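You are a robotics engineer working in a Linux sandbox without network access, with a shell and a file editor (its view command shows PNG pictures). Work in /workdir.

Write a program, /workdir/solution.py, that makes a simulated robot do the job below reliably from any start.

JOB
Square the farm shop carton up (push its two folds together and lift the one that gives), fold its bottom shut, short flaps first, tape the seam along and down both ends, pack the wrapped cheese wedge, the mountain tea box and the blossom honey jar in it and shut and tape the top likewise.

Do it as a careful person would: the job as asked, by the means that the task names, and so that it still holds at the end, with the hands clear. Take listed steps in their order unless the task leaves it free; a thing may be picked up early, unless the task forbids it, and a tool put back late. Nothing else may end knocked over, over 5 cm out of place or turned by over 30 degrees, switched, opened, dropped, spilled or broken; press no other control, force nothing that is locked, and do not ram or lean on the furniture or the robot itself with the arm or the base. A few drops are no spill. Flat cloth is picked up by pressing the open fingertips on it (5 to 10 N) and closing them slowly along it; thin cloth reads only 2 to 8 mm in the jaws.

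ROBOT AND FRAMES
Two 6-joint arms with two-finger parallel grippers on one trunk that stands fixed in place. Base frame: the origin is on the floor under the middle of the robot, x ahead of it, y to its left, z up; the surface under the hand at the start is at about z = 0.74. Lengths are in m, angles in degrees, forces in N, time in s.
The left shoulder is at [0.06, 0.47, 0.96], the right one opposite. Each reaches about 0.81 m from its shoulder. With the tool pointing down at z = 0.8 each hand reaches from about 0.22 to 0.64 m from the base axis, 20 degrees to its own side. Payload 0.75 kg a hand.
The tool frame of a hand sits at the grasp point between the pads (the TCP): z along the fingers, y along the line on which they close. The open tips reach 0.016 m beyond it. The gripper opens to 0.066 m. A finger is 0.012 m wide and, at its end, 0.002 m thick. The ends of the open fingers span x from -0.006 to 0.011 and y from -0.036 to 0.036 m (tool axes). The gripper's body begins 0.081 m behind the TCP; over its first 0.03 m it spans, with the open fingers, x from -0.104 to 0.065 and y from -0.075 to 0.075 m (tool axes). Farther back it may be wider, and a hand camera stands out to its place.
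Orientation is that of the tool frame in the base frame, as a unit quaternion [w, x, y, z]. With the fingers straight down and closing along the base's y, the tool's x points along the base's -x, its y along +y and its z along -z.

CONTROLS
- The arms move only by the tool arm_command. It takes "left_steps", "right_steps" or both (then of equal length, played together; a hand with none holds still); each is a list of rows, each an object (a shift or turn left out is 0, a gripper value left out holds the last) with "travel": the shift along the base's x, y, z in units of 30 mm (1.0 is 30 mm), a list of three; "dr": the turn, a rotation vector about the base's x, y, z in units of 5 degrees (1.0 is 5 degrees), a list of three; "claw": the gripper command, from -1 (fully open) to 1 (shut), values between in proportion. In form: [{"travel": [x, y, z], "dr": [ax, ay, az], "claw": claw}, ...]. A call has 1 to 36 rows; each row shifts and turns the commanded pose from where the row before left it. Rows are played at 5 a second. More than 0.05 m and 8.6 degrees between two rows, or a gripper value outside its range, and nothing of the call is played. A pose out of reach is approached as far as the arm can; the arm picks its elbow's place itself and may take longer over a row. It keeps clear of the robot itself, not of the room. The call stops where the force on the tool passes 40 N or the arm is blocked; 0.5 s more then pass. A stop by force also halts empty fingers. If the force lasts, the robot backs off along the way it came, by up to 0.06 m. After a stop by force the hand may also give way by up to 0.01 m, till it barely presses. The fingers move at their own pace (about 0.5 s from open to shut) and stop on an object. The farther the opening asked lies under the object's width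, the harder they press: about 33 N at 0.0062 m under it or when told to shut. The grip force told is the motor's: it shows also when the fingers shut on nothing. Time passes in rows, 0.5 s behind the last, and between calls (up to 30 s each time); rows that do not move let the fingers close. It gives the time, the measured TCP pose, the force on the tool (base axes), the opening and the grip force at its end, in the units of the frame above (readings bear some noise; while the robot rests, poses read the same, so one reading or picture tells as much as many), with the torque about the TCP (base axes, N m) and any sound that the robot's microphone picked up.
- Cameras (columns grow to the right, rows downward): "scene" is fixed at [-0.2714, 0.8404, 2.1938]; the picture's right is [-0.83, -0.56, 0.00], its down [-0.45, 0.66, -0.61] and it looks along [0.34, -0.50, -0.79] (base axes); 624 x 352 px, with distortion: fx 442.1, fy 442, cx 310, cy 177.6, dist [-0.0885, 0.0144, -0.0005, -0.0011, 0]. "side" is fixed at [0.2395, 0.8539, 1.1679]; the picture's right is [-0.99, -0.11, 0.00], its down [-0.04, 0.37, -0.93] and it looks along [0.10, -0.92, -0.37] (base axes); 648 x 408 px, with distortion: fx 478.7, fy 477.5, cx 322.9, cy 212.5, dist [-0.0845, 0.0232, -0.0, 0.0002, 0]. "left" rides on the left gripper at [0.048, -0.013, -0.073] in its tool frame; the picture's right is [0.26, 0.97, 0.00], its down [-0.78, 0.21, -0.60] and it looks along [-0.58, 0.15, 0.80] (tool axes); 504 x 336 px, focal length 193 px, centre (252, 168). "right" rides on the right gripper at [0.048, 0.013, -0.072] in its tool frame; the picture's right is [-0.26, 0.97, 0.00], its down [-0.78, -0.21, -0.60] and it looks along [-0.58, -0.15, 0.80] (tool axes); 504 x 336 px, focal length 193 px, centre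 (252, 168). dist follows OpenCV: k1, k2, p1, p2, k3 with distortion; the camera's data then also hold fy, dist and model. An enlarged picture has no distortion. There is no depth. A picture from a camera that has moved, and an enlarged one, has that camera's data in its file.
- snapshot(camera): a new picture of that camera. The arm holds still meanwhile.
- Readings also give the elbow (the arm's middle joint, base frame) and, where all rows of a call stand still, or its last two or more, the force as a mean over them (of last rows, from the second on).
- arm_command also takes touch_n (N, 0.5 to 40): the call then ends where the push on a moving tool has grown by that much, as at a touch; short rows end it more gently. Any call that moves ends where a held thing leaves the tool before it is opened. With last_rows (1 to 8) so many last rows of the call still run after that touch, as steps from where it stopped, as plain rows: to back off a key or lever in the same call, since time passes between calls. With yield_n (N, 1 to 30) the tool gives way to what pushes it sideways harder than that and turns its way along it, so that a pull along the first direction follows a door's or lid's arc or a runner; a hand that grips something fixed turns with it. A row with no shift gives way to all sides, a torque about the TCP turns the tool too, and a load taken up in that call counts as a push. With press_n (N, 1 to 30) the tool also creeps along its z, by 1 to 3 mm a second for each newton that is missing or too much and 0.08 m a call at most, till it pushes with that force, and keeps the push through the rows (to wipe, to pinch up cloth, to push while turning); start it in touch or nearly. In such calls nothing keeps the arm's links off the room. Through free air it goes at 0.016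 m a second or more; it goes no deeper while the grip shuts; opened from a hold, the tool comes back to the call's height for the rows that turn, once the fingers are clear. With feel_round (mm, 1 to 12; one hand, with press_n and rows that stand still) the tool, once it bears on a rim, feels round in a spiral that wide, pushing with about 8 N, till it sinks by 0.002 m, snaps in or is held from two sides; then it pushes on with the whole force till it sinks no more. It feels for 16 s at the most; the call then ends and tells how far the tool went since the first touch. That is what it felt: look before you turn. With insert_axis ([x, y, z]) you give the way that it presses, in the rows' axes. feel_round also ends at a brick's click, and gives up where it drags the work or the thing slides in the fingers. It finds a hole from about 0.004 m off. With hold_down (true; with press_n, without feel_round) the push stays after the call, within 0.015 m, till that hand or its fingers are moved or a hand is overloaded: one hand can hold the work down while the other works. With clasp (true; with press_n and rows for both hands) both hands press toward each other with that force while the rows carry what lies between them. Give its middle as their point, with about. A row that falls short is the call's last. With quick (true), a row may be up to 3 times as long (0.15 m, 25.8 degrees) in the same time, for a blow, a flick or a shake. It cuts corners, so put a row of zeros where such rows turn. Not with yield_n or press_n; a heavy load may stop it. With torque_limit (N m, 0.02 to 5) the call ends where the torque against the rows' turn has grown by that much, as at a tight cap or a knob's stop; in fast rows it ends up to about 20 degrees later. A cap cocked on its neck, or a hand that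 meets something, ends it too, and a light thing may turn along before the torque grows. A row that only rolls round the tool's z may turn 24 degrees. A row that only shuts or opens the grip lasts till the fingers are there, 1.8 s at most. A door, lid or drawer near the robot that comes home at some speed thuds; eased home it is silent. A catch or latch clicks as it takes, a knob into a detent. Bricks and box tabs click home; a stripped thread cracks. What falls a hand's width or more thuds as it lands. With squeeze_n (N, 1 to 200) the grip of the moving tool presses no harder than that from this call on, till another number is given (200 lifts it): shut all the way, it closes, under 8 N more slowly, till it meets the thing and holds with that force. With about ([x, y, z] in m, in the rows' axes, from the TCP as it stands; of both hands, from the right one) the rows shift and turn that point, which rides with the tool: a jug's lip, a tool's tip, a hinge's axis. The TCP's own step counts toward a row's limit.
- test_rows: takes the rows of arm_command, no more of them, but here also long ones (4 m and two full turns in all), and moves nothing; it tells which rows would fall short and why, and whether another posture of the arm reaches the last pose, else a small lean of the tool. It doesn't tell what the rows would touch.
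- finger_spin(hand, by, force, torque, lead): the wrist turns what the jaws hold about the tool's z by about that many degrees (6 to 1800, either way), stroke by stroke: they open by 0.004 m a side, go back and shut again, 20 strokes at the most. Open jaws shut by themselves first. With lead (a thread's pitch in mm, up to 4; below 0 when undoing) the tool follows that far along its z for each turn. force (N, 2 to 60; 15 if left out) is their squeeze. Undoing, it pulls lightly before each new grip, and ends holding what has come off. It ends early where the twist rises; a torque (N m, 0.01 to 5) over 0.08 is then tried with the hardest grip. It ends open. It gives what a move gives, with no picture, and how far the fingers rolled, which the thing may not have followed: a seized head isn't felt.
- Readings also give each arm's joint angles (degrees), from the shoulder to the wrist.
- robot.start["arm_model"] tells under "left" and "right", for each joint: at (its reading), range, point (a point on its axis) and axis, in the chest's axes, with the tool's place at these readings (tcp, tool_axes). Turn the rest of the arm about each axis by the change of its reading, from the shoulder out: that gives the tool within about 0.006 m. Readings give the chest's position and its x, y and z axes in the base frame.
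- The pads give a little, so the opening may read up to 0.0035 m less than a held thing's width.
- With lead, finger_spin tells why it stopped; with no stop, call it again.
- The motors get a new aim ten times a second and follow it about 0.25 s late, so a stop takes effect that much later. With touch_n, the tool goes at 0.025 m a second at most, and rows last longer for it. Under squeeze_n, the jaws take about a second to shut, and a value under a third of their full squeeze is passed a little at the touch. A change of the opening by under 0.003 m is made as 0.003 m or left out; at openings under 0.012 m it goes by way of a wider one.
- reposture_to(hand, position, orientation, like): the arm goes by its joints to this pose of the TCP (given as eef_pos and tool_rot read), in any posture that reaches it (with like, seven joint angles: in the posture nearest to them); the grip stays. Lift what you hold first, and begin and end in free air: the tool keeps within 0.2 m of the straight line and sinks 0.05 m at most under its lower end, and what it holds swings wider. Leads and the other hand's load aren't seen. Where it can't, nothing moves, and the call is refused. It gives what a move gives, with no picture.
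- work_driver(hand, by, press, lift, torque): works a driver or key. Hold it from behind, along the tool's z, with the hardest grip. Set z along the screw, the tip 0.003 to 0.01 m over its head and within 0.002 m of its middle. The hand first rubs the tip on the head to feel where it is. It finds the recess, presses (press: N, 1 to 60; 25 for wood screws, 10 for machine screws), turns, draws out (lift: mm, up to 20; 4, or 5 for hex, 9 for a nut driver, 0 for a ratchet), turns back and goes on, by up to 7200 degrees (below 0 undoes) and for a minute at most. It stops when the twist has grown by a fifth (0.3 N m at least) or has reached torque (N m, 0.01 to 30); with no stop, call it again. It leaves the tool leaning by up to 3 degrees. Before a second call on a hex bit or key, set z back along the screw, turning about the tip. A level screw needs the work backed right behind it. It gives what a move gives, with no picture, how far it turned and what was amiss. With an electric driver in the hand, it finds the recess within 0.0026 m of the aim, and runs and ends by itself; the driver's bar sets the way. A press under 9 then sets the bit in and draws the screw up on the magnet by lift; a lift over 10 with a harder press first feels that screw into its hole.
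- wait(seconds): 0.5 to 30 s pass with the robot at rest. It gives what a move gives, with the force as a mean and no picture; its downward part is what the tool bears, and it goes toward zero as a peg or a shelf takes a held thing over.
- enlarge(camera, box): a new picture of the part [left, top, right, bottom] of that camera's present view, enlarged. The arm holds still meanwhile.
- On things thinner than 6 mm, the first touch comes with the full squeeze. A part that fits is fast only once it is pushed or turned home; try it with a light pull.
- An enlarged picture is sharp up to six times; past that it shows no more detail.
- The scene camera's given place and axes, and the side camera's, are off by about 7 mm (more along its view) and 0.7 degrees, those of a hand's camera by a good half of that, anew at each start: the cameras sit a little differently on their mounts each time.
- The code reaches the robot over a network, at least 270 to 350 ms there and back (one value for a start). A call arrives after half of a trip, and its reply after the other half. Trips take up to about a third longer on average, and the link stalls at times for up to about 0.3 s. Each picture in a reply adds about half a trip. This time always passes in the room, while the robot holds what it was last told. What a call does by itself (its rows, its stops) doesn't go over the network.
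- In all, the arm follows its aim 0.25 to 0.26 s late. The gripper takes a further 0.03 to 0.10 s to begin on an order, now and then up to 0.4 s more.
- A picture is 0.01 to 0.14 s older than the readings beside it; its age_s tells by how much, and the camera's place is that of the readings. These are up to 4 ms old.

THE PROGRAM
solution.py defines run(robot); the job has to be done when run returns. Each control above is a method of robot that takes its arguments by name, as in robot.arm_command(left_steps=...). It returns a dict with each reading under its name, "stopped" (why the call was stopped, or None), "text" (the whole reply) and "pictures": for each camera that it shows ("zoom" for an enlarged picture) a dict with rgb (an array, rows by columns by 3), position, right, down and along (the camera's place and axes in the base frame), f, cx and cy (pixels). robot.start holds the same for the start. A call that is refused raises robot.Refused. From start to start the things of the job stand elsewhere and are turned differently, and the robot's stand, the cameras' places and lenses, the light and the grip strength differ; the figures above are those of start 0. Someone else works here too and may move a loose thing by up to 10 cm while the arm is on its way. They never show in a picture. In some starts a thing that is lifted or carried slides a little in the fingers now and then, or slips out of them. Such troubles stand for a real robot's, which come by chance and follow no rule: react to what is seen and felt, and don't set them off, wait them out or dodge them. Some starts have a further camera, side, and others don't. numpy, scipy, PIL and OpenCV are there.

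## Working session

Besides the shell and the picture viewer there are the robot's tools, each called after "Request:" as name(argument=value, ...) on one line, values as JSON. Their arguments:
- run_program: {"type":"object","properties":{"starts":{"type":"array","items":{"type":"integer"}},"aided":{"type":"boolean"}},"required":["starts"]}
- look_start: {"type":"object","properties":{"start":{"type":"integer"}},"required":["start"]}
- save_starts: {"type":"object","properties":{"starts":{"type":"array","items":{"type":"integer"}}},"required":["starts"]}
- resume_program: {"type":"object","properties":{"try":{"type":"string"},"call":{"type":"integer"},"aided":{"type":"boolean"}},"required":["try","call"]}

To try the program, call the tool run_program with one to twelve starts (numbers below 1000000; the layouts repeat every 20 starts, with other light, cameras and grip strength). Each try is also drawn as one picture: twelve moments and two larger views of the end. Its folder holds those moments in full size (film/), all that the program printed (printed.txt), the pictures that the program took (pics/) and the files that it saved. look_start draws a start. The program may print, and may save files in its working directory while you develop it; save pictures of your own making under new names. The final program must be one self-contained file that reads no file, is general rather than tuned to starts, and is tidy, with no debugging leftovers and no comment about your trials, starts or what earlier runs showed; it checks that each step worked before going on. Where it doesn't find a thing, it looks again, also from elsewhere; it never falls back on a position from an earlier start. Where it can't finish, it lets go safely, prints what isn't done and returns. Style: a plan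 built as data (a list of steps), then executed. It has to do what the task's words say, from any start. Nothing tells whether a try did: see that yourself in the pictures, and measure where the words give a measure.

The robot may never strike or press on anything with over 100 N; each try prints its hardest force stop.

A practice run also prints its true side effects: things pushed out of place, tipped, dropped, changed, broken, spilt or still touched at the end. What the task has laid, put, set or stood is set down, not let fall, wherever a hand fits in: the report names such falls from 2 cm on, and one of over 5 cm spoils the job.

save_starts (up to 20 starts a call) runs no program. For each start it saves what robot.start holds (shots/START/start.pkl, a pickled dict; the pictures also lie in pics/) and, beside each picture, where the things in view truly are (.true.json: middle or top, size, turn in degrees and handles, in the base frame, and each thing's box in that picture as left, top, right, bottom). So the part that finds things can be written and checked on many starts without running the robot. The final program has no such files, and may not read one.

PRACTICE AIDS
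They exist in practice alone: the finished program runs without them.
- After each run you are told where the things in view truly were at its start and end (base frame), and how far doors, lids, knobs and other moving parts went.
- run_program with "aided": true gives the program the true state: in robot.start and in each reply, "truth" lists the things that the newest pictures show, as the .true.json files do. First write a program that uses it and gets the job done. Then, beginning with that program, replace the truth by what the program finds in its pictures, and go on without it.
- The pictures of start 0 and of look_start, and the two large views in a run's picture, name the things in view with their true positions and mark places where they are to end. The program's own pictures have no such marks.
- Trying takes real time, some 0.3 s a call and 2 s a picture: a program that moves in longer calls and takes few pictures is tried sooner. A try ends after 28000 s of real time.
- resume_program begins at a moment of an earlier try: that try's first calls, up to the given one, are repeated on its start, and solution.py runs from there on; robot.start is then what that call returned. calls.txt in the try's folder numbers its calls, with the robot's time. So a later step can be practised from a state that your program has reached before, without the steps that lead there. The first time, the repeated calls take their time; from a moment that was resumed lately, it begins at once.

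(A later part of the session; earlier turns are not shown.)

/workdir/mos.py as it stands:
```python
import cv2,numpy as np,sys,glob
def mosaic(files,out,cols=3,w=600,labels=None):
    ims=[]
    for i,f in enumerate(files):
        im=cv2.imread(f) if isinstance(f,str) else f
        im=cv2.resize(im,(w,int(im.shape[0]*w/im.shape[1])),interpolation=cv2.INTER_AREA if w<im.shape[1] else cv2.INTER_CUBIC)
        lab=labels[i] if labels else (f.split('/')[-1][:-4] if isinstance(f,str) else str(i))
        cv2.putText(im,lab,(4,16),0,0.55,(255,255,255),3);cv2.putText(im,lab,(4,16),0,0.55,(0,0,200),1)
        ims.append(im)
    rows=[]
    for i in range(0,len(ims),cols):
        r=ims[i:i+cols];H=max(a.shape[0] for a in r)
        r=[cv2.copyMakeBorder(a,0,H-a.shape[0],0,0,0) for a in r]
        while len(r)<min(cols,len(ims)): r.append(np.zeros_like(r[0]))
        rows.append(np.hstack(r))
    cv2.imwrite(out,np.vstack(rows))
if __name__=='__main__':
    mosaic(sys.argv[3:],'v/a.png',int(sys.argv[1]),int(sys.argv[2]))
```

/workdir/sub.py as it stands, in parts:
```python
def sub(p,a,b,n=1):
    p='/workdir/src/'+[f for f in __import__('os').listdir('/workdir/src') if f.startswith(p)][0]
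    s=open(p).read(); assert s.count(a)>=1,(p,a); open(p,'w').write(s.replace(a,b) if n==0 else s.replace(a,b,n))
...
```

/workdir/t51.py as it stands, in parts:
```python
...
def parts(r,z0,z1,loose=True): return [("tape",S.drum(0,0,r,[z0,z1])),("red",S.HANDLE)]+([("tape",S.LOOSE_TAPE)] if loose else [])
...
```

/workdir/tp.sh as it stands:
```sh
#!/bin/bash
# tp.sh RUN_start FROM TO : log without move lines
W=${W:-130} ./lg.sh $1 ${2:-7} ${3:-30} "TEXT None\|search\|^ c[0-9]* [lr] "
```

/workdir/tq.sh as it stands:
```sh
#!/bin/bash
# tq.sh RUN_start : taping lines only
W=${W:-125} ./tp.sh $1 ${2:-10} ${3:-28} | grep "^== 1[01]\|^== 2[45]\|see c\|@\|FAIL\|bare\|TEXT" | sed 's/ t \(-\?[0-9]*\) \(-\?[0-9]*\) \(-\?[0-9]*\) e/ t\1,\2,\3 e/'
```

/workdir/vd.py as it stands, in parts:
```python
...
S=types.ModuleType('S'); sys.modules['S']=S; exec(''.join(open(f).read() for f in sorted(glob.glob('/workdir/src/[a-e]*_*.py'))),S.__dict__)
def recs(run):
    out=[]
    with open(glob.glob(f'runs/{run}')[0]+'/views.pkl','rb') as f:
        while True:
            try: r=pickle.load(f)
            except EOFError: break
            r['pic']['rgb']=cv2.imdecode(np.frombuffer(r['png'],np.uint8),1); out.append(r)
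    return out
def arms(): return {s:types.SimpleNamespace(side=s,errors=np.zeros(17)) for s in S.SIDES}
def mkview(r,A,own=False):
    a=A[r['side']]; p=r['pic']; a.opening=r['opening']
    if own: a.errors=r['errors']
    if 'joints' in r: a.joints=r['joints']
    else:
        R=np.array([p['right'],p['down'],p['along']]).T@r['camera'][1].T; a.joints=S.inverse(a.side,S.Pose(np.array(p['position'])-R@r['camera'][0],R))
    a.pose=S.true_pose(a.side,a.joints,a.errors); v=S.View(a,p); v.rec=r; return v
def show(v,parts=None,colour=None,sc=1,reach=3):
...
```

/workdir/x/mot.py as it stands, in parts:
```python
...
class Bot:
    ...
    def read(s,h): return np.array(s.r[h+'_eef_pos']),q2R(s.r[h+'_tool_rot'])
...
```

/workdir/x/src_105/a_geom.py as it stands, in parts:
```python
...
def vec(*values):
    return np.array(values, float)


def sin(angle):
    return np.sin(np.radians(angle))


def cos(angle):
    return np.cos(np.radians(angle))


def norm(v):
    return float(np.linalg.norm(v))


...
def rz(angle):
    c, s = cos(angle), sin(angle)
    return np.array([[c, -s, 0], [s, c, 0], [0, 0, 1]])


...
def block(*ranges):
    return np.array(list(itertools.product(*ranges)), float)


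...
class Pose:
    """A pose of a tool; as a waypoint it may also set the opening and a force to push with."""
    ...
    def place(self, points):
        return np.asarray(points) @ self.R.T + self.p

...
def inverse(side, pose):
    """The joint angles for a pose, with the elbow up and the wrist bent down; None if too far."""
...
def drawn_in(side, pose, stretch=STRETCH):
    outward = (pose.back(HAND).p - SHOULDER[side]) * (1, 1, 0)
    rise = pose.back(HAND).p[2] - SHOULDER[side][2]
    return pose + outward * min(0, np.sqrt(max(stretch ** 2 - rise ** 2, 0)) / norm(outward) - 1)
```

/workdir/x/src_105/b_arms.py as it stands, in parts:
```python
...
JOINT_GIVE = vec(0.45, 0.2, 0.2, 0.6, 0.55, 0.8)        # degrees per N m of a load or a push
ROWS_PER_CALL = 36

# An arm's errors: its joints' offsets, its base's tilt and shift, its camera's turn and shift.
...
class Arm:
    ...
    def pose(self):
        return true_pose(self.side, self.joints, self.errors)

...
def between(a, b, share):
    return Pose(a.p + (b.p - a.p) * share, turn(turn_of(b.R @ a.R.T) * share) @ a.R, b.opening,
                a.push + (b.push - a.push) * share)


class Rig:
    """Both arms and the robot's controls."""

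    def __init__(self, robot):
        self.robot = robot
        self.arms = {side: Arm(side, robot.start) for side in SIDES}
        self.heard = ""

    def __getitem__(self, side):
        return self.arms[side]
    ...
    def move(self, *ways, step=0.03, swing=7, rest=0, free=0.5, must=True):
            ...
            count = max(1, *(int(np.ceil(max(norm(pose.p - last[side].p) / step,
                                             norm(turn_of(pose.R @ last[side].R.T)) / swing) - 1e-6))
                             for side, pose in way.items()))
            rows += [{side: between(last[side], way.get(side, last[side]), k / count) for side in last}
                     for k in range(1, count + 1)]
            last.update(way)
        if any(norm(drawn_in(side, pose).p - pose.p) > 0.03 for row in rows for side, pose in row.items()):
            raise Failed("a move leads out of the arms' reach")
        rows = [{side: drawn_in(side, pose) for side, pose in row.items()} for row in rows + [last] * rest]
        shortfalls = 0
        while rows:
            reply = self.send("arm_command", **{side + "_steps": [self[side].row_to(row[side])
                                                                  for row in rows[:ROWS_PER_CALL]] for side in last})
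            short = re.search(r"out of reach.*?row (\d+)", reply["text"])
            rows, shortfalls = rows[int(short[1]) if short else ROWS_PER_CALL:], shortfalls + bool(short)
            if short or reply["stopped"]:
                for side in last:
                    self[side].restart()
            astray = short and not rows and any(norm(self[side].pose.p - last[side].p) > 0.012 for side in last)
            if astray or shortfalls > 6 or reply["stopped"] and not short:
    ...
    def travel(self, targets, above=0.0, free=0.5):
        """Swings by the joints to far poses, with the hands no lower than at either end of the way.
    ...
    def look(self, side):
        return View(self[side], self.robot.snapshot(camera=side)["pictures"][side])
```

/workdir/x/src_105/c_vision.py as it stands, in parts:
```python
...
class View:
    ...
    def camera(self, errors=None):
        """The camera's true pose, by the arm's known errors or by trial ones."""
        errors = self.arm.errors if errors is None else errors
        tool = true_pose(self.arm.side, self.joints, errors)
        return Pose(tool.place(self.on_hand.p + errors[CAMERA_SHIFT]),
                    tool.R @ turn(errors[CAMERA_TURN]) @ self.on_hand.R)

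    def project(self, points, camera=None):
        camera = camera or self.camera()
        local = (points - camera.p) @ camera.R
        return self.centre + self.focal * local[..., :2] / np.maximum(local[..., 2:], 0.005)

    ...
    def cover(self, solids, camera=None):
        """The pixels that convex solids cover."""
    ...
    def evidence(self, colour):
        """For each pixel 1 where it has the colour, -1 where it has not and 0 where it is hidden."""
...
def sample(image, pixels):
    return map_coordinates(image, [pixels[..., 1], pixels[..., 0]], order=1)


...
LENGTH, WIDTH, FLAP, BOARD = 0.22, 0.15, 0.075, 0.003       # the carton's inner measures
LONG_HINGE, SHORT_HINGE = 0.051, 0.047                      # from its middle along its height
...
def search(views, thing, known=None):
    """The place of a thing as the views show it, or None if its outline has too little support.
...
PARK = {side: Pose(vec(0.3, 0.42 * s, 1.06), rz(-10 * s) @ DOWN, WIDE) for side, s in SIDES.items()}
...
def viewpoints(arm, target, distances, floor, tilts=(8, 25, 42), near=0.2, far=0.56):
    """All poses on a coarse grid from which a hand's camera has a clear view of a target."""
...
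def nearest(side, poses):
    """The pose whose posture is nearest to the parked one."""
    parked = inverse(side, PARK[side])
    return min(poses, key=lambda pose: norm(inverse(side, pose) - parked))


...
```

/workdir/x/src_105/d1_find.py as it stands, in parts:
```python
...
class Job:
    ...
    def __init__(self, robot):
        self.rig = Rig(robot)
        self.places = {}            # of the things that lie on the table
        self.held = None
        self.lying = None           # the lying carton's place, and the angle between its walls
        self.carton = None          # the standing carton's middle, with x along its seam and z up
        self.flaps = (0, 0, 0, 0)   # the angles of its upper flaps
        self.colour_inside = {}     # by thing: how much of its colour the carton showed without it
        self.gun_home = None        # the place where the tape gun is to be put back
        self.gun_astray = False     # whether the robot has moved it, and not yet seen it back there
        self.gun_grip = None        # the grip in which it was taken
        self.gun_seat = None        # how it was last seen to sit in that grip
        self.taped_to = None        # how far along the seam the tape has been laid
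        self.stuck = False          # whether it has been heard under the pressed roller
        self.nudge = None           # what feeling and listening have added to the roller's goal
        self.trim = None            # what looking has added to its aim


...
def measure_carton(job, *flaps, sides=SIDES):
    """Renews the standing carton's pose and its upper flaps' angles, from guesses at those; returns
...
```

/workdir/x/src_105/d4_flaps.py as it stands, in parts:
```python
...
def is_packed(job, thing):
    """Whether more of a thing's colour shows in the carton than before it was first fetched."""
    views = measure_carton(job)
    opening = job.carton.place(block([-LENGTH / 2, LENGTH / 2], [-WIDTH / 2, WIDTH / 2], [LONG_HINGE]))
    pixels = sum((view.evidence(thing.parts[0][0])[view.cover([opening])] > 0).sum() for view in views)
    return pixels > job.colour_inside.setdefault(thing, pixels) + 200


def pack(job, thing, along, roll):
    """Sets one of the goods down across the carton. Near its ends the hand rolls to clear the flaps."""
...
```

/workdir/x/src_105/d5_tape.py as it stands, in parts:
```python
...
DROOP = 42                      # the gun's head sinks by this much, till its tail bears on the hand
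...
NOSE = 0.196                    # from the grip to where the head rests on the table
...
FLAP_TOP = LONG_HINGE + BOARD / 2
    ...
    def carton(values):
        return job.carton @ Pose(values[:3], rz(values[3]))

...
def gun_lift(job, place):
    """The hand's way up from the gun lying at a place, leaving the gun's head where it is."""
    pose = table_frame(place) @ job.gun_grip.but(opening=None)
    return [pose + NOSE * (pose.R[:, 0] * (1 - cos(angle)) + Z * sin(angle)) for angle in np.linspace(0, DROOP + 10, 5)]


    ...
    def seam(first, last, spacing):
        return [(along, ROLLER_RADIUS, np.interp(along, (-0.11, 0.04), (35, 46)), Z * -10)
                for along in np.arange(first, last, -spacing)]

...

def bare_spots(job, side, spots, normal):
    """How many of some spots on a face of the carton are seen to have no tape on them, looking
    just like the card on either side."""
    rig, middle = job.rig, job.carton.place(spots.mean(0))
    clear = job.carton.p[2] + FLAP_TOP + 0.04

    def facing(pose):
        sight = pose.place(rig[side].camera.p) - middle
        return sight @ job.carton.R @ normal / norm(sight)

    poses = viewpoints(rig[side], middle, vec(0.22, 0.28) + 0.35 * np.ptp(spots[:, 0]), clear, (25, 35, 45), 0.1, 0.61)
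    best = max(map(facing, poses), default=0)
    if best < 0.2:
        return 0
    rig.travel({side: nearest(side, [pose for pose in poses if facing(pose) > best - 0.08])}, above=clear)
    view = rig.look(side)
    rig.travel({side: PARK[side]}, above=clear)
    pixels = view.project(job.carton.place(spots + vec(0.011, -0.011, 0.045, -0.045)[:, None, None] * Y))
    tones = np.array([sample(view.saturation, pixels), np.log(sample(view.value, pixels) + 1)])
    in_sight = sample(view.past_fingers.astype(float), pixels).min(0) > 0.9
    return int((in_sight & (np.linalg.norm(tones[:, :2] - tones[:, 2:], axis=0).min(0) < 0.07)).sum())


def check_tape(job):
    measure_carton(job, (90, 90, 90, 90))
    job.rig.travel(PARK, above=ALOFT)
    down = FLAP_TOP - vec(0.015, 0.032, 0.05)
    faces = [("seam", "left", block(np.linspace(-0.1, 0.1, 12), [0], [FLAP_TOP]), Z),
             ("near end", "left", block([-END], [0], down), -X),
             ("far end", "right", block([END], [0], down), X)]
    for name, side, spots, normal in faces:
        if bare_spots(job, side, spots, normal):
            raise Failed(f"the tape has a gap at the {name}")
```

View /workdir/runs/105_start51/film.png

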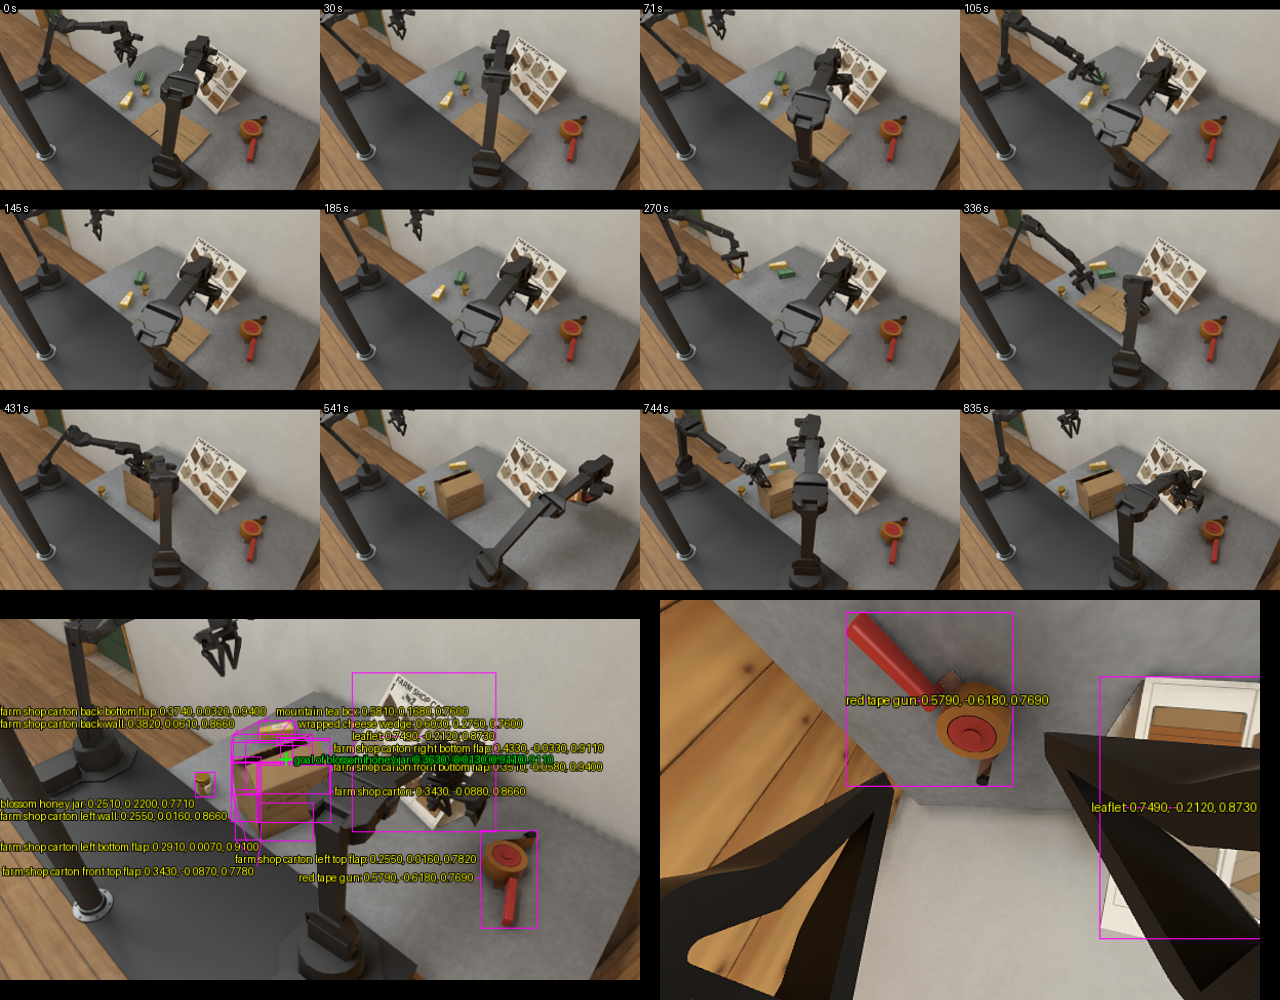

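```bash
cd /workdir && ./tq.sh 105_start57 10 14 | head -60; cat t19.py | head -30
```

```text
== 10 tape the bottom's far end (call 208)
== 11 tape the bottom's seam and near end (call 248)
 bare [. . 1.] 1
 FAILED c319 the tape has a gap at the seam ['check_tape:2183']
== 10 tape the bottom's far end (call 354)
== 11 tape the bottom's seam and near end (call 402)
 bare [. . 1.] 1
 FAILED c476 the tape has a gap at the seam ['check_tape:2183']
== 10 tape the bottom's far end (call 519)
== 11 tape the bottom's seam and near end (call 571)
 bare [. . 1.] 1
 FAILED c642 the tape has a gap at the seam ['check_tape:2183']
from vd import *
# rectified faces: t19.py RUN_start step
R=recs(sys.argv[1]); st=int(sys.argv[2]); V=[mkview(r,arms(),True) for r in R if r['tag']==st][-5:]
h=S.BOTTOM_UP if st<20 else S.UPRIGHT
def shape(v): return S.carton_parts(S.Pose(S.vec(v[0],v[1],h),S.rz(v[2])),v[3],v[4:],90*(h<S.BOTTOM_UP))
x,y,yaw=S.fit_carton(V[:2],shape,[np.r_[.355,-.015,-16,90,90,90,90,90]],(0.03,0.03,10,3,10,10,10,10))[:3]
F=S.Pose(S.vec(x,y,h),S.rz(yaw)); out=[]
def rect(v,fn,a,b):
    A,B=np.meshgrid(a,b); px=v.project(F.place(fn(A,B).reshape(-1,3))).reshape(*A.shape,2).astype(np.float32)
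    return cv2.remap(v.rec['pic']['rgb'][:,:,::-1],px[...,0],px[...,1],cv2.INTER_CUBIC)
ys=np.arange(.08,-.08,-.0005)
top=rect(V[2],lambda A,B:np.stack([A,B,0*A+S.FLAP_TOP],-1),np.arange(-.115,.115,.0005),ys)
near=rect(V[3],lambda A,B:np.stack([0*A-S.END,B,A+S.FLAP_TOP],-1),np.arange(-.105,.005,.0005),ys)
far=rect(V[4],lambda A,B:np.stack([0*A+S.END,B,A+S.FLAP_TOP],-1),np.arange(.005,-.105,-.0005),ys)
for im,sg in((near,-1),(far,1)):
    for d in(18,36,54): im[:20,(10+2*d) if sg>0 else (210-2*d)]=(255,0,0)
cv2.imwrite(sys.argv[3] if len(sys.argv)>3 else 'v/a.png',np.hstack([near,top,far]))
```

```bash
cd /workdir && python3 - <<'E'
from vd import *
R=[r for r in recs('105_start57') if r['tag']==14]
print([(r['n'],r['side']) for r in R])
ims=[]
for r in R:
    if r['n'] in (318,475,641,317,474,640): ims.append(cv2.resize(r['pic']['rgb'][:,:,::-1],None,fx=1.5,fy=1.5,interpolation=cv2.INTER_CUBIC))
mosaic(ims,'v/a.png',2,756)
E
```

```text
[(314, 'left'), (315, 'right'), (318, 'left'), (325, 'left'), (326, 'right'), (471, 'left'), (472, 'right'), (475, 'left'), (482, 'left'), (483, 'right'), (637, 'left'), (638, 'right'), (641, 'left'), (648, 'left'), (649, 'right')]
```

View /workdir/v/a.png

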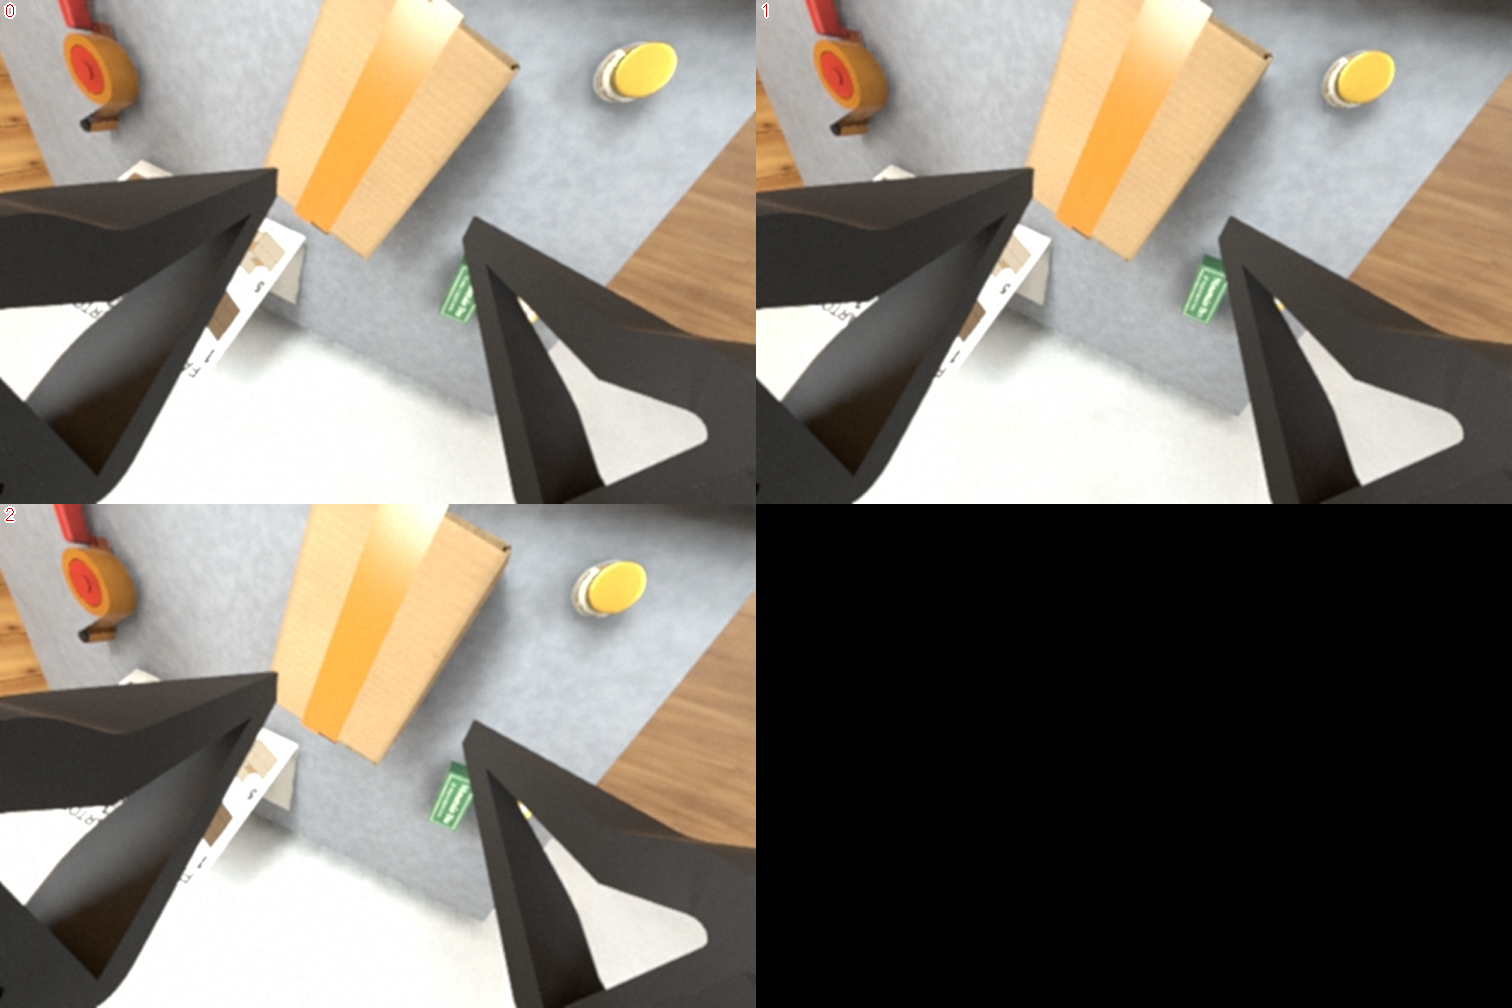

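```bash
cd /workdir && cat src/d4_flaps.py; W=150 ./lg.sh 105_start44 19 19 | grep -v "^ c[0-9]* [lr] " | head -20
```

```text
# ---------------------------------------------------------------------------------------------
# Steps: the flaps, and packing
# ---------------------------------------------------------------------------------------------

# The fingertips' way over a short flap: inward from its wall, up from its hinge, and their lean.
# The flaps spring back by over a third, so they are pushed far down into the carton.
BOTTOM_TUCK = [(-0.04, 0.08, 30), (-0.012, 0.06, 30), (0.012, 0.058, 30), (0.03, 0.052, 30), (0.05, 0.025, 25),
               (0.052, 0.003, 20), (0.043, -0.024, 15), (0.03, -0.038, 8), (0.02, -0.04, 0), (0.014, -0.04, -6)]
TOP_TUCK = [(-0.025, 0.11, 30), (-0.018, 0.06, 28), (0.01, 0.058, 25), (0.03, 0.052, 22), (0.05, 0.025, 18),
            (0.052, 0.003, 14), (0.046, -0.018, 10), (0.04, -0.03, 8), (0.032, -0.036, 6), (0.028, -0.039, 6)]

# A long flap's angle, and for each hand the distance from the hinge, the lean across the seam,
# the place along the seam and the lean along it.
CLOSING = vec((-60, 0.06, 35, 0, 0, 0.06, 45, 0, 0),
              (25, 0.064, 35, 0, 0, 0.064, 35, 0, 0),
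              (60, 0.058, 35, 0, 0, 0.055, 38, 0, 0),
              (75, 0.056, 33, -0.02, 10, 0.05, 40, 0.02, 0),
              (90, 0.052, 25, -0.045, 20, 0.05, 40, 0.045, 0))
STRADDLE = 0.06                 # the left hand's opening, with a fingertip on either long flap


def fold_short_flaps(job, way, ends, hand):
    """Folds both short flaps at once, so that their pushes cancel, and lets the creases set."""
    def hands(inward, up, lean):
        return {side: job.carton @ tips_at((end * (END - inward), 0, SHORT_HINGE + up), hand(end, lean), opening=0)
                for side, end in ends.items()}

    rig = job.rig
    rig.travel(hands(*way[0]), above=job.carton.p[2] + LONG_HINGE + FLAP + 0.015)
    rig.move(hands(*way[1]), rest=2)
    rig.move(*(hands(*stop) for stop in way[2:]), step=0.006, rest=2, free=0)
    rig.wait(15)
    depth = max(rig[side].pose.place(TIP)[2] for side in SIDES) - job.carton.p[2] - SHORT_HINGE
    rig.move(*(hands(*stop) for stop in way[-2:4:-1]), hands(0.045, 0.04, way[4][2]), hands(0.02, 0.1, 28),
             step=0.012, free=0)
    if depth > -0.012:
        raise Failed("the short flaps would not go down")


def fold_bottom_short_flaps(job):
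    fold_short_flaps(job, BOTTOM_TUCK, {"left": 1, "right": -1}, lambda end, lean: leaning(90 + 90 * end, lean, -90))
    measure_carton(job, (0, 95, 0, 95))


def fold_top_short_flaps(job):
    place_carton(job)
    fold_short_flaps(job, TOP_TUCK, {"left": -1, "right": 1}, lambda end, lean: leaning(90 * end, lean, 90 - 90 * end))
    measure_carton(job, (job.flaps[0], 80, job.flaps[2], 80))


def by_long_flap(side, angle, radius, face=1):
    """Where fingertips touch a long flap's outer face, or its inner one, in the carton's frame."""
    return vec(0, SIDES[side] * (FLANK - BOARD / 2 - radius * sin(angle) + face * 0.005 * cos(angle)),
               LONG_HINGE + radius * cos(angle) + face * 0.003 * sin(angle))


def closing(job, side, angle, aside=0.0):
    """The pose in which a hand has pushed its long flap to an angle, at least so far along the seam."""
    columns = CLOSING.T[1:5] if side == "left" else CLOSING.T[5:]
    radius, lean, along, slant = (np.interp(angle, CLOSING[:, 0], column) for column in columns)
    point = by_long_flap(side, angle, radius) - X * SIDES[side] * max(abs(along), aside)
    if side == "left":
        return job.carton @ tips_at(point, rx(-lean) @ leaning(0, slant, 0), TIP + Y * STRADDLE / 2, opening=STRADDLE)
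    return job.carton @ tips_at(point, leaning(90, lean, 90), opening=0)


def take_over_flaps(job):
    """The left hand sets a fingertip on each long flap, which frees the right hand."""
    def straddle(lean, along, slant, press):
        return job.carton @ tips_at((along, STRADDLE / 2, LONG_HINGE), rx(-lean) @ leaning(0, slant, 0),
                                    TIP + Y * STRADDLE / 2 - X * 0.0055, push=Z * -press)

    rig, right = job.rig, closing(job, "right", 90, 0.06)
    rig.move({"left": straddle(12, -0.06, 25, 2), "right": right}, {"left": straddle(0, -0.07, 35, 10)},
             step=0.006, swing=4, rest=2, free=0)
    rig.move({"right": right + Z * 0.02}, {"right": right.back(0.09) + Z * 0.03}, step=0.02)
    if rig["left"].lag[2] > 0.014:
        raise Failed("the long flaps would not shut")
    rig.move({"left": rig["left"].aim + rig["left"].lag * (1, 1, 0)}, rest=1, free=0)
    measure_carton(job, (90, 90, 90, 90), sides=["right"])


def fold_both_long_flaps(job):
    """Folds both long flaps at once, so that their pushes cancel."""
    rig = job.rig
    start = {side: closing(job, side, min(job.flaps[1 + s], 0) - 14) for side, s in SIDES.items()}
    rig.travel({side: pose.back(0.05) for side, pose in start.items()}, above=ALOFT)
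    rig.move(start, step=0.015, rest=2)
    rig.move(*({side: closing(job, side, angle) for side in SIDES} for angle in (10, 25, 45, 60, 75, 90)),
             step=0.006, swing=4, rest=1, free=0)
    take_over_flaps(job)


def fold_top_long_flaps(job):
    """The goods keep the top's short flaps from taking a full set, so the left hand holds them
    down till the right long flap covers them; then it folds its own."""
    def holder(height, lean):
        return job.carton @ tips_at((0, 0.035, LONG_HINGE + height), leaning(-90, lean, 90), opening=WIDE)

    def sweep(side, first, last, aside=0.0):
        angles = np.linspace(first, last, int(abs(last - first) / 15) + 2)
        rig.move(*({side: closing(job, side, angle, aside)} for angle in angles), step=0.006, swing=4, rest=1, free=0)

    if job.flaps[2] > 35:
        fold_both_long_flaps(job)
        return
    rig = job.rig
    start = {side: min(job.flaps[1 + s], 0) - 17 for side, s in SIDES.items()}
    rig.travel({"left": holder(0.09, 12), "right": closing(job, "right", start["right"]).back(0.06)}, above=0.93)
    rig.move({"left": holder(0.03, 8), "right": closing(job, "right", start["right"])}, step=0.015, rest=2)
    rig.move({"left": holder(-0.033, 8)}, step=0.006, rest=1, free=0)
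    sweep("right", start["right"], 56)
    rig.move({"left": holder(0.02, 10)}, {"left": holder(0.1, 20) + job.carton.R @ Y * 0.03}, step=0.012, free=0)
    rig.travel({"left": closing(job, "left", start["left"], 0.04).back(0.06)}, above=0.93)
    sweep("right", 56, 90)
    rig.move({"left": closing(job, "left", start["left"], 0.04)}, step=0.015, rest=2)
    sweep("left", start["left"], 90, 0.04)
    take_over_flaps(job)


def spread_long_flaps(job):
    """Bends the top's long flaps outward, to let a hand into the carton."""
    def hands(angle, radius):
        return {side: job.carton @ tips_at(by_long_flap(side, angle, radius, -1), leaning(-90 * s, 15, 90 * s),
                                           opening=WIDE) for side, s in SIDES.items()}

    rig = job.rig
    for _ in range(2):
        place_carton(job)
        inward = max(job.flaps[0], job.flaps[2], 0)
        rig.travel(hands(inward + 5, 0.11), above=0.94)
        rig.move(hands(inward + 10, 0.1), hands(inward + 15, 0.06), rest=2)
        rig.move(*(hands(angle, 0.055) for angle in (-10, -30, -50, -65, -75)), step=0.006, rest=4, free=0)
        rig.move(*(hands(angle, 0.055) for angle in (-50, -30, -5)), hands(-5, 0.12), step=0.012, free=0)
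        measure_carton(job, (-33, 0, -33, 0))
        if max(job.flaps[0], job.flaps[2]) < -15:
            return
    raise Failed("the top's long flaps would not stay spread")


def is_packed(job, thing):
    """Whether more of a thing's colour shows in the carton than before it was first fetched."""
    views = measure_carton(job)
    opening = job.carton.place(block([-LENGTH / 2, LENGTH / 2], [-WIDTH / 2, WIDTH / 2], [LONG_HINGE]))
    pixels = sum((view.evidence(thing.parts[0][0])[view.cover([opening])] > 0).sum() for view in views)
    return pixels > job.colour_inside.setdefault(thing, pixels) + 200


def pack(job, thing, along, roll):
    """Sets one of the goods down across the carton. Near its ends the hand rolls to clear the flaps."""
    rig = job.rig
    if is_packed(job, thing):
        return
    place_carton(job)
    if thing not in job.places:
        find(job, thing)
    for _ in range(5):
        set_aside(job, [thing])
        grip = packing_grip(job, thing, job.places[thing])
        if lift_good(job, "left", thing, grip):
            break
    else:
        raise Failed(f"the {thing.name} could not be picked up")
    rig.move({"left": raised("left", rig["left"].aim, headroom(job))})
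    floor = vec(along, -0.003, BOARD * 2 - LONG_HINGE)
    across = rz(-90 - heading(-grip.R[:, 0]))
    lowered = Pose(floor + Z * thing.room[1] * abs(sin(roll)), ry(-roll) @ across)

    def hand(height):
        way = vec(-along * np.clip(height * 2.7, 0, 0.42), 0, height)
        return raised("left", job.carton @ (lowered + way) @ in_hand.inverted, 0)

    in_hand = job.held.pose
    rig.travel({"left": hand(0.18)}, above=0.95)
    measure_held(job)
    in_hand = job.held.pose
    if norm(turn_of(in_hand.R @ grip.R)) > 15:
        raise Failed(f"the {thing.name} has turned in the fingers")
    rig.move({"left": hand(0.08)}, {"left": hand(0.02)}, step=0.012, rest=1)
    rig.move({"left": hand(0)}, step=0.005, rest=2, free=0)
    let_go(job)
    rig.move({"left": hand(0.015).back(0.02)}, {"left": hand(0.08)}, {"left": hand(0.18)}, step=0.015, free=0)
    if not is_packed(job, thing):
        raise Failed(f"the {thing.name} is not in the carton")
== 19 pack the honey jar (call 394)
 TRUE c397 [.354 -.004 .792] hd -23.1 Zz 1.00 th 92 bbf=90 btf=-33 fbf=90 ftf=-31 rbf=90
 carton [.355 -.003 -23.141 91.906 -31.686 -.149 -32.844 1.] support [.91]
 packed honey jar False 1331
 search c399 honey jar [.252 .226 -.196] true ([.253, .222, .771], -71.0, 0)
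 search c401 honey jar [.252 .227 -.483] true ([.253, .222, .771], -71.0, 0)
 HELD c408 honey jar [. -5. -. 3.] sup .76 err mm [2. 2. .]
 TRUE c415 [.354 -.003 .792] hd -23.3 Zz 1.00 th 92 bbf=90 btf=-33 fbf=90 ftf=-31 lbf=90 rbf=90
 carton [.354 -.002 -23.172 91.722 -31.769 -.388 -32.902 1.245] support [.9]
 packed honey jar False 1331
 FAILED c415 the honey jar is not in the carton ['pack:1720']
 -> make_safe c415
 -> look_again c419
 TRUE c422 [.354 -.003 .792] hd -23.3 Zz 1.00 th 92 bbf=90 btf=-33 fbf=90 ftf=-31 lbf=90 rbf=90
 carton [.354 -.002 -23.23 91.74 -31.866 -.387 -32.984 .91] support [.91]
== 19 pack the honey jar (call 422)
 TRUE c425 [.354 -.003 .792] hd -23.3 Zz 1.00 th 92 bbf=90 btf=-33 fbf=90 ftf=-31 lbf=90 rbf=90
 carton [.354 -.002 -23.232 91.682 -31.74 -.493 -33.142 1.142] support [.89]
 packed honey jar True 1331
```

```bash
cd /workdir && cat > t76.py <<'E'
from vd import *
import re
ims=[]
for run in sorted(glob.glob('runs/105_start*')+glob.glob('runs/102_start*')):
    name=run[5:]; log=open(run+'/log.txt').read(); R=recs(name); out=[]
    for step,thing,along in ((17,S.CHEESE,.062),(18,S.TEA,-.062),(19,S.JAR,0)):
        m=re.search(r'^== %d .*?(?=^== %d )'%(step,step+1),log,re.S|re.M)
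        if not m: continue
        C=[[float(x) for x in c.split()] for c in re.findall(r'carton +\[([^\]]*)\]',m[0])]
        V=[r for r in R if r['tag']==step]; pairs=[(a,b) for a,b in zip(V,V[1:]) if a['side']=='left' and b['side']=='right' and b['n']==a['n']+1]
        res=[]
        for (a,b),c in zip(pairs,C):
            F=S.Pose(S.vec(c[0],c[1],S.UPRIGHT),S.rz(c[2])); vs=[mkview(r,arms(),True) for r in (a,b)]
            op=F.place(S.block([-.11,.11],[-.075,.075],[S.LONG_HINGE])); col=thing.parts[0][0]
            n=sum((v.evidence(col)[v.cover([op])]>0).sum() for v in vs)
            top=F.place(S.block([along-.03,along+.03],[-.05,.05] if thing is not S.JAR else [-.03,.03],[thing.room[2]-.045]))
            k=[(v.evidence(col)[v.cover([op])&v.cover([top])]>0).sum() for v in vs]
            res.append('%d/%d'%(n,sum(k)))
            if name=='105_start44' and step==19: ims+=[show(v,None,col) for v in vs]
        out.append(' '.join(res))
    print(name,' | '.join(out))
mosaic(ims,'v/a.png',2,500)
E
python3 t76.py
```

```text
102_start19 0/0 2082/1861 | 0/0 2824/2695 | 1723/23 2574/821
102_start21 0/0 2031/1813 | 0/0 2624/2497 | 301/0 1048/780
102_start22 0/0 0/0 0/0 1991/1742 | 0/0 2769/2641 | 2517/53 2974/883
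102_start26 29/13 1783/1374 | 0/0 2798/2681 | 1444/81 2031/848
102_start28 
102_start29 0/0 2004/1647 | 0/0 2613/2504 | 1337/35 2090/854
102_start33 2/1 1977/1678 | 0/0 2694/2564 | 1929/47 2684/818
102_start35 0/0 1913/1738 | 0/0 0/0 2634/2528 | 1500/15 2370/814
105_start40 0/0 2075/1866 | 0/0 2829/2706 | 1575/17 2239/782
105_start43 0/0 1982/1753 | 0/0 2579/2438 | 1684/12 1903/781Traceback (most recent call last):
  File "/workdir/t76.py", line 9, in <module>
    C=[[float(x) for x in c.split()] for c in re.findall(r'carton +\[([^\]]*)\]',m[0])]
        ~~~~~^^^
ValueError: could not convert string to float: "'pack:1720'"
```

View /workdir/v/a.png

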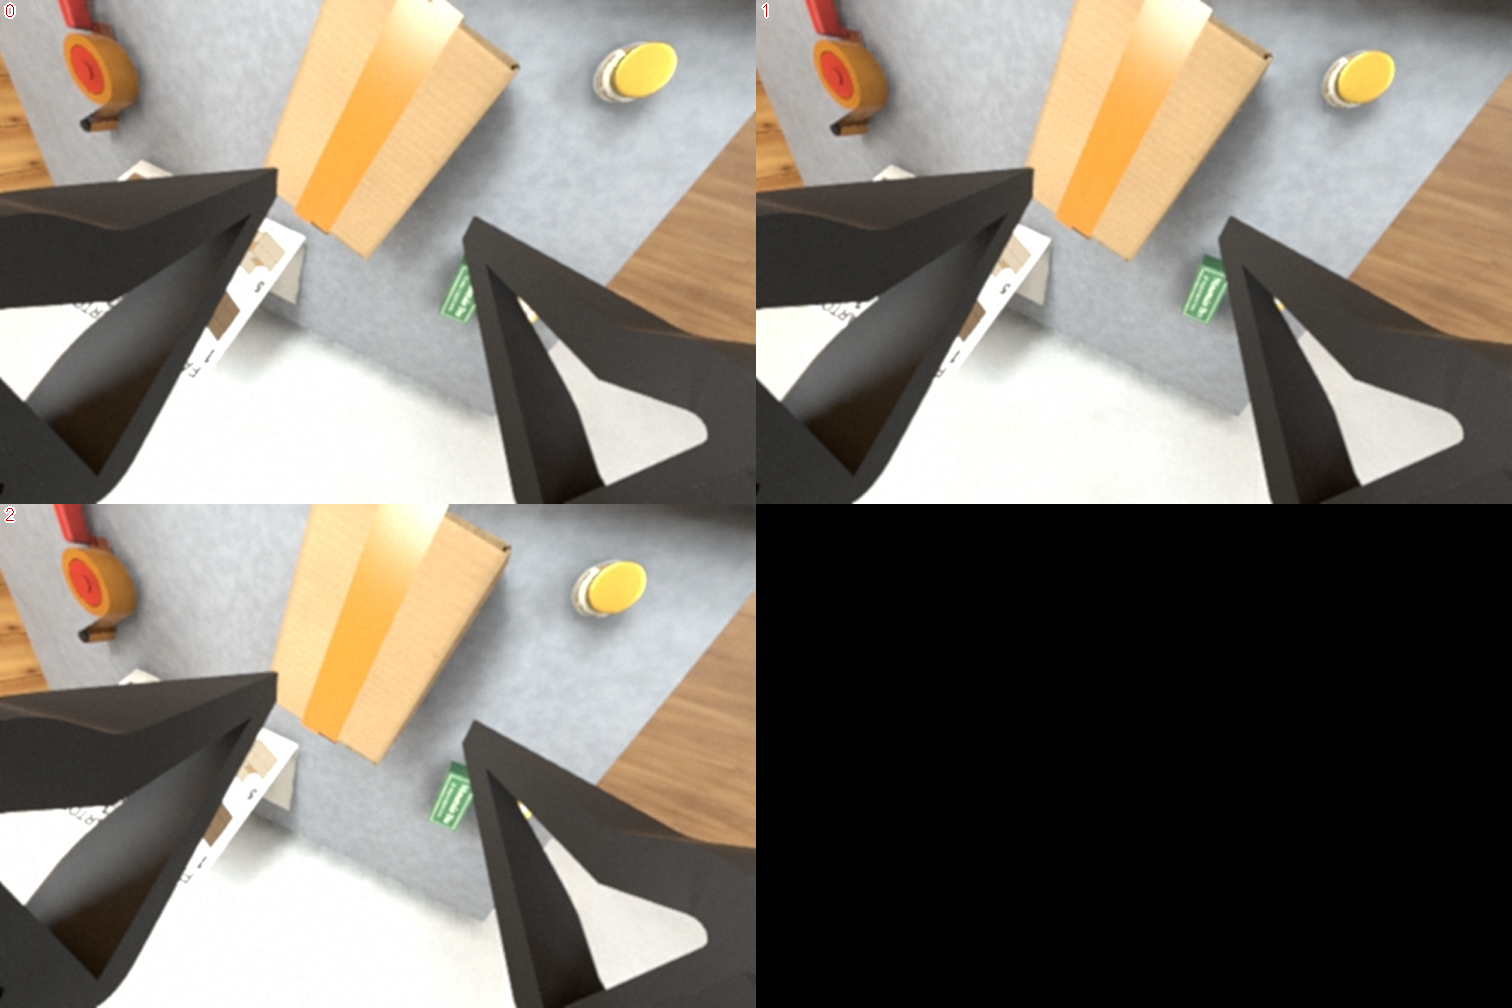

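```bash
cd /workdir && cat > x/e70.py <<'E'
from sub import *
# packed check
block('d4','def is_packed(job, thing):','def pack(job','''def is_packed(job, thing, along):
    """Whether a thing's colour shows through the carton's opening, at its place along the seam."""
    views = measure_carton(job)
    opening = job.carton.place(block([-LENGTH / 2, LENGTH / 2], [-WIDTH / 2, WIDTH / 2], [LONG_HINGE]))
    top = job.carton.place(block([along - 0.03, along + 0.03], [-0.045, 0.045], [thing.room[2] + 2 * BOARD - LONG_HINGE]))
    return sum((view.evidence(thing.parts[0][0])[view.cover([opening]) & view.cover([top])] > 0).sum()
               for view in views) > 350


''')
sub('d4','is_packed(job, thing):','is_packed(job, thing, along):',0)
sub('d1','''        self.colour_inside = {}     # by thing: how much of its colour the carton showed without it
''','')
# tape check
block('d5','def bare_spots(job','def check_tape(job','''def bare_spots(job, side, spots, normal):
    """How many of some spots on a face of the carton are seen to have no tape on them, looking
    just like the card on either side. As glare can make tape look so, it looks from elsewhere too."""
    rig, middle = job.rig, job.carton.place(spots.mean(0))
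    clear = job.carton.p[2] + FLAP_TOP + 0.04

    def eye(pose):
        return pose.place(rig[side].camera.p)

    def facing(pose):
        return (eye(pose) - middle) @ job.carton.R @ normal / norm(eye(pose) - middle)

    def look_from(pose):
        """Which spots are in sight, and which look like card."""
        rig.travel({side: pose}, above=clear)
        view = rig.look(side)
        pixels = view.project(job.carton.place(spots + vec(0.011, -0.011, 0.045, -0.045)[:, None, None] * Y))
        tones = np.array([sample(view.saturation, pixels), np.log(sample(view.value, pixels) + 1)])
        return (sample(view.past_fingers.astype(float), pixels).min(0) > 0.9,
                np.linalg.norm(tones[:, :2] - tones[:, 2:], axis=0).min(0) < 0.07)

    poses = viewpoints(rig[side], middle, vec(0.22, 0.28) + 0.35 * np.ptp(spots[:, 0]), clear, (25, 35, 45), 0.1, 0.61)
    best = max(map(facing, poses), default=0)
    if best < 0.2:
        return 0
    used = [nearest(side, [pose for pose in poses if facing(pose) > best - 0.08])]
    bare = np.logical_and(*look_from(used[0]))
    while bare.any() and len(used) < 3:
        used.append(max((pose for pose in poses if facing(pose) > best - 0.2),
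                        key=lambda pose: min(norm(eye(pose) - eye(other)) for other in used)))
        in_sight, like_card = look_from(used[-1])
        bare &= like_card | ~in_sight
    rig.travel({side: PARK[side]}, above=clear)
    return int(bare.sum())


''')
# stretch
sub('d5','''    return [pose + NOSE * (pose.R[:, 0] * (1 - cos(angle)) + Z * sin(angle)) for angle in np.linspace(0, DROOP + 10, 5)]
''','''    return [pose] + [drawn_in("right", pose + NOSE * (pose.R[:, 0] * (1 - cos(angle)) + Z * sin(angle)), 0.585)
                     for angle in np.linspace(0, DROOP + 10, 5)[1:]]
''')
sub('b','''        rows = [{side: drawn_in(side, pose) for side, pose in row.items()} for row in rows + [last] * rest]
''','''        rows = [{side: drawn_in(side, pose) for side, pose in row.items()} for row in rows + [last] * rest]
        rows = [part for before, row in zip([{side: self[side].aim for side in last}] + rows, rows)
                for part in unhurried(before, row)]
''')
sub('b','''class Rig:
''','''def unhurried(before, row):
    """A row, split up where an elbow would have to hurry: the effort would read as a force on the tool."""
    ends = [[inverse(side, end[side]) for end in (before, row)] for side in row]
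    count = 1 + int(max((abs(b[2] - a[2]) for a, b in ends if a is not None and b is not None), default=0) / ELBOW_STEP)
    return [{side: between(before[side], row[side], k / count) for side in row} for k in range(1, count + 1)]


class Rig:
''')
sub('b','''ROWS_PER_CALL = 36
''','''ELBOW_STEP = 10                                         # degrees in a row, at the most
ROWS_PER_CALL = 36
''')
E
PYTHONPATH=. python3 x/e70.py; grep -n "is_packed\|colour_inside\|bare_spots" src/z_dev.py dry2.py x/w.py; for f in runs/*/log.txt; do grep -H "held thing left" $f | cut -c1-110; done | sed 's/runs.//; s/.log.txt//' | while read l; do r=$(echo $l | cut -d: -f1); c=$(echo $l | grep -o " c[0-9]*" | head -1 | tr -d ' c'); echo "$r c$c $(echo $l | grep -o 'row [0-9]* ([a-z]*') $(grep -A3 "c$c TEXT" runs/$r/log.txt | grep -o "\['.*" | head -1| cut -c1-90) $(grep "^ c$c [lr]" runs/$r/log.txt | head -1| cut -c1-32)"; done | sort -t_ -k1n | tail -32
```

```text
src/z_dev.py:89:_wrap('is_packed', lambda r, job, t: say('   packed', t.name, r, job.colour_inside[t]))
src/z_dev.py:90:_wrap('bare_spots', lambda r, job, side, spots, n: say('   bare', n, r))
dry2.py:22:    seen=set(); S.is_packed=lambda job,t:t in seen or seen.add(t)
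026_start10 c row 5 (left  
085_start6 c186 row 3 (right  
085_start6 c502 row 3 (right  
092_start1 c192 row 1 (right  
097_start19 c310 row 7 (right ['return_gun:1736', 'travel:414', '_logged_move:2114']  c310 r [ 0.398 -0.511  1.037] e
097_start33 c431 row 9 (right ['tape_far_end:1927', 'travel:414', '_logged_move:2114']  c431 r [ 0.372 -0.452  1.104] e
097_start33 c57 row 6 (left ['make_room:1214', 'set_aside:1205', 'lift_good:1134']  c57 l [0.3   0.051 0.852] e [0.
102_start19 c586 row 14 (right ['return_gun:1870', 'swing_gun:1808', 'travel:414']  c586 r [ 0.438 -0.511  0.952] e
102_start22 c377 row 5 (left ['pack:1650', 'lift_good:1170', '_logged_move:2267']  c377 l [0.56  0.259 0.842] e [0
102_start26 c168 row 3 (right ['take_gun:1817', 'lift_gun:1793', '_logged_move:2267']  c168 r [ 0.313 -0.455  0.784] e
102_start28 c86 row 7 (left ['make_room:1250', 'set_aside:1241', 'lift_good:1170']  c86 l [ 0.32  -0.044  0.912] e 
102_start33 c501 row 5 (right ['take_gun:1817', 'lift_gun:1793', '_logged_move:2267']  c501 r [ 0.348 -0.605  0.802] e
104_start2 c91 row 6 (left ['make_room:1287', 'set_aside:1278', 'lift_good:1180']  c91 l [0.482 0.097 0.888] e [0.
105_start56 c61 row 7 (left ['make_room:1296', 'set_aside:1288', 'set_down:1197']  c61 l [0.41  0.192 0.899] e [0.
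```

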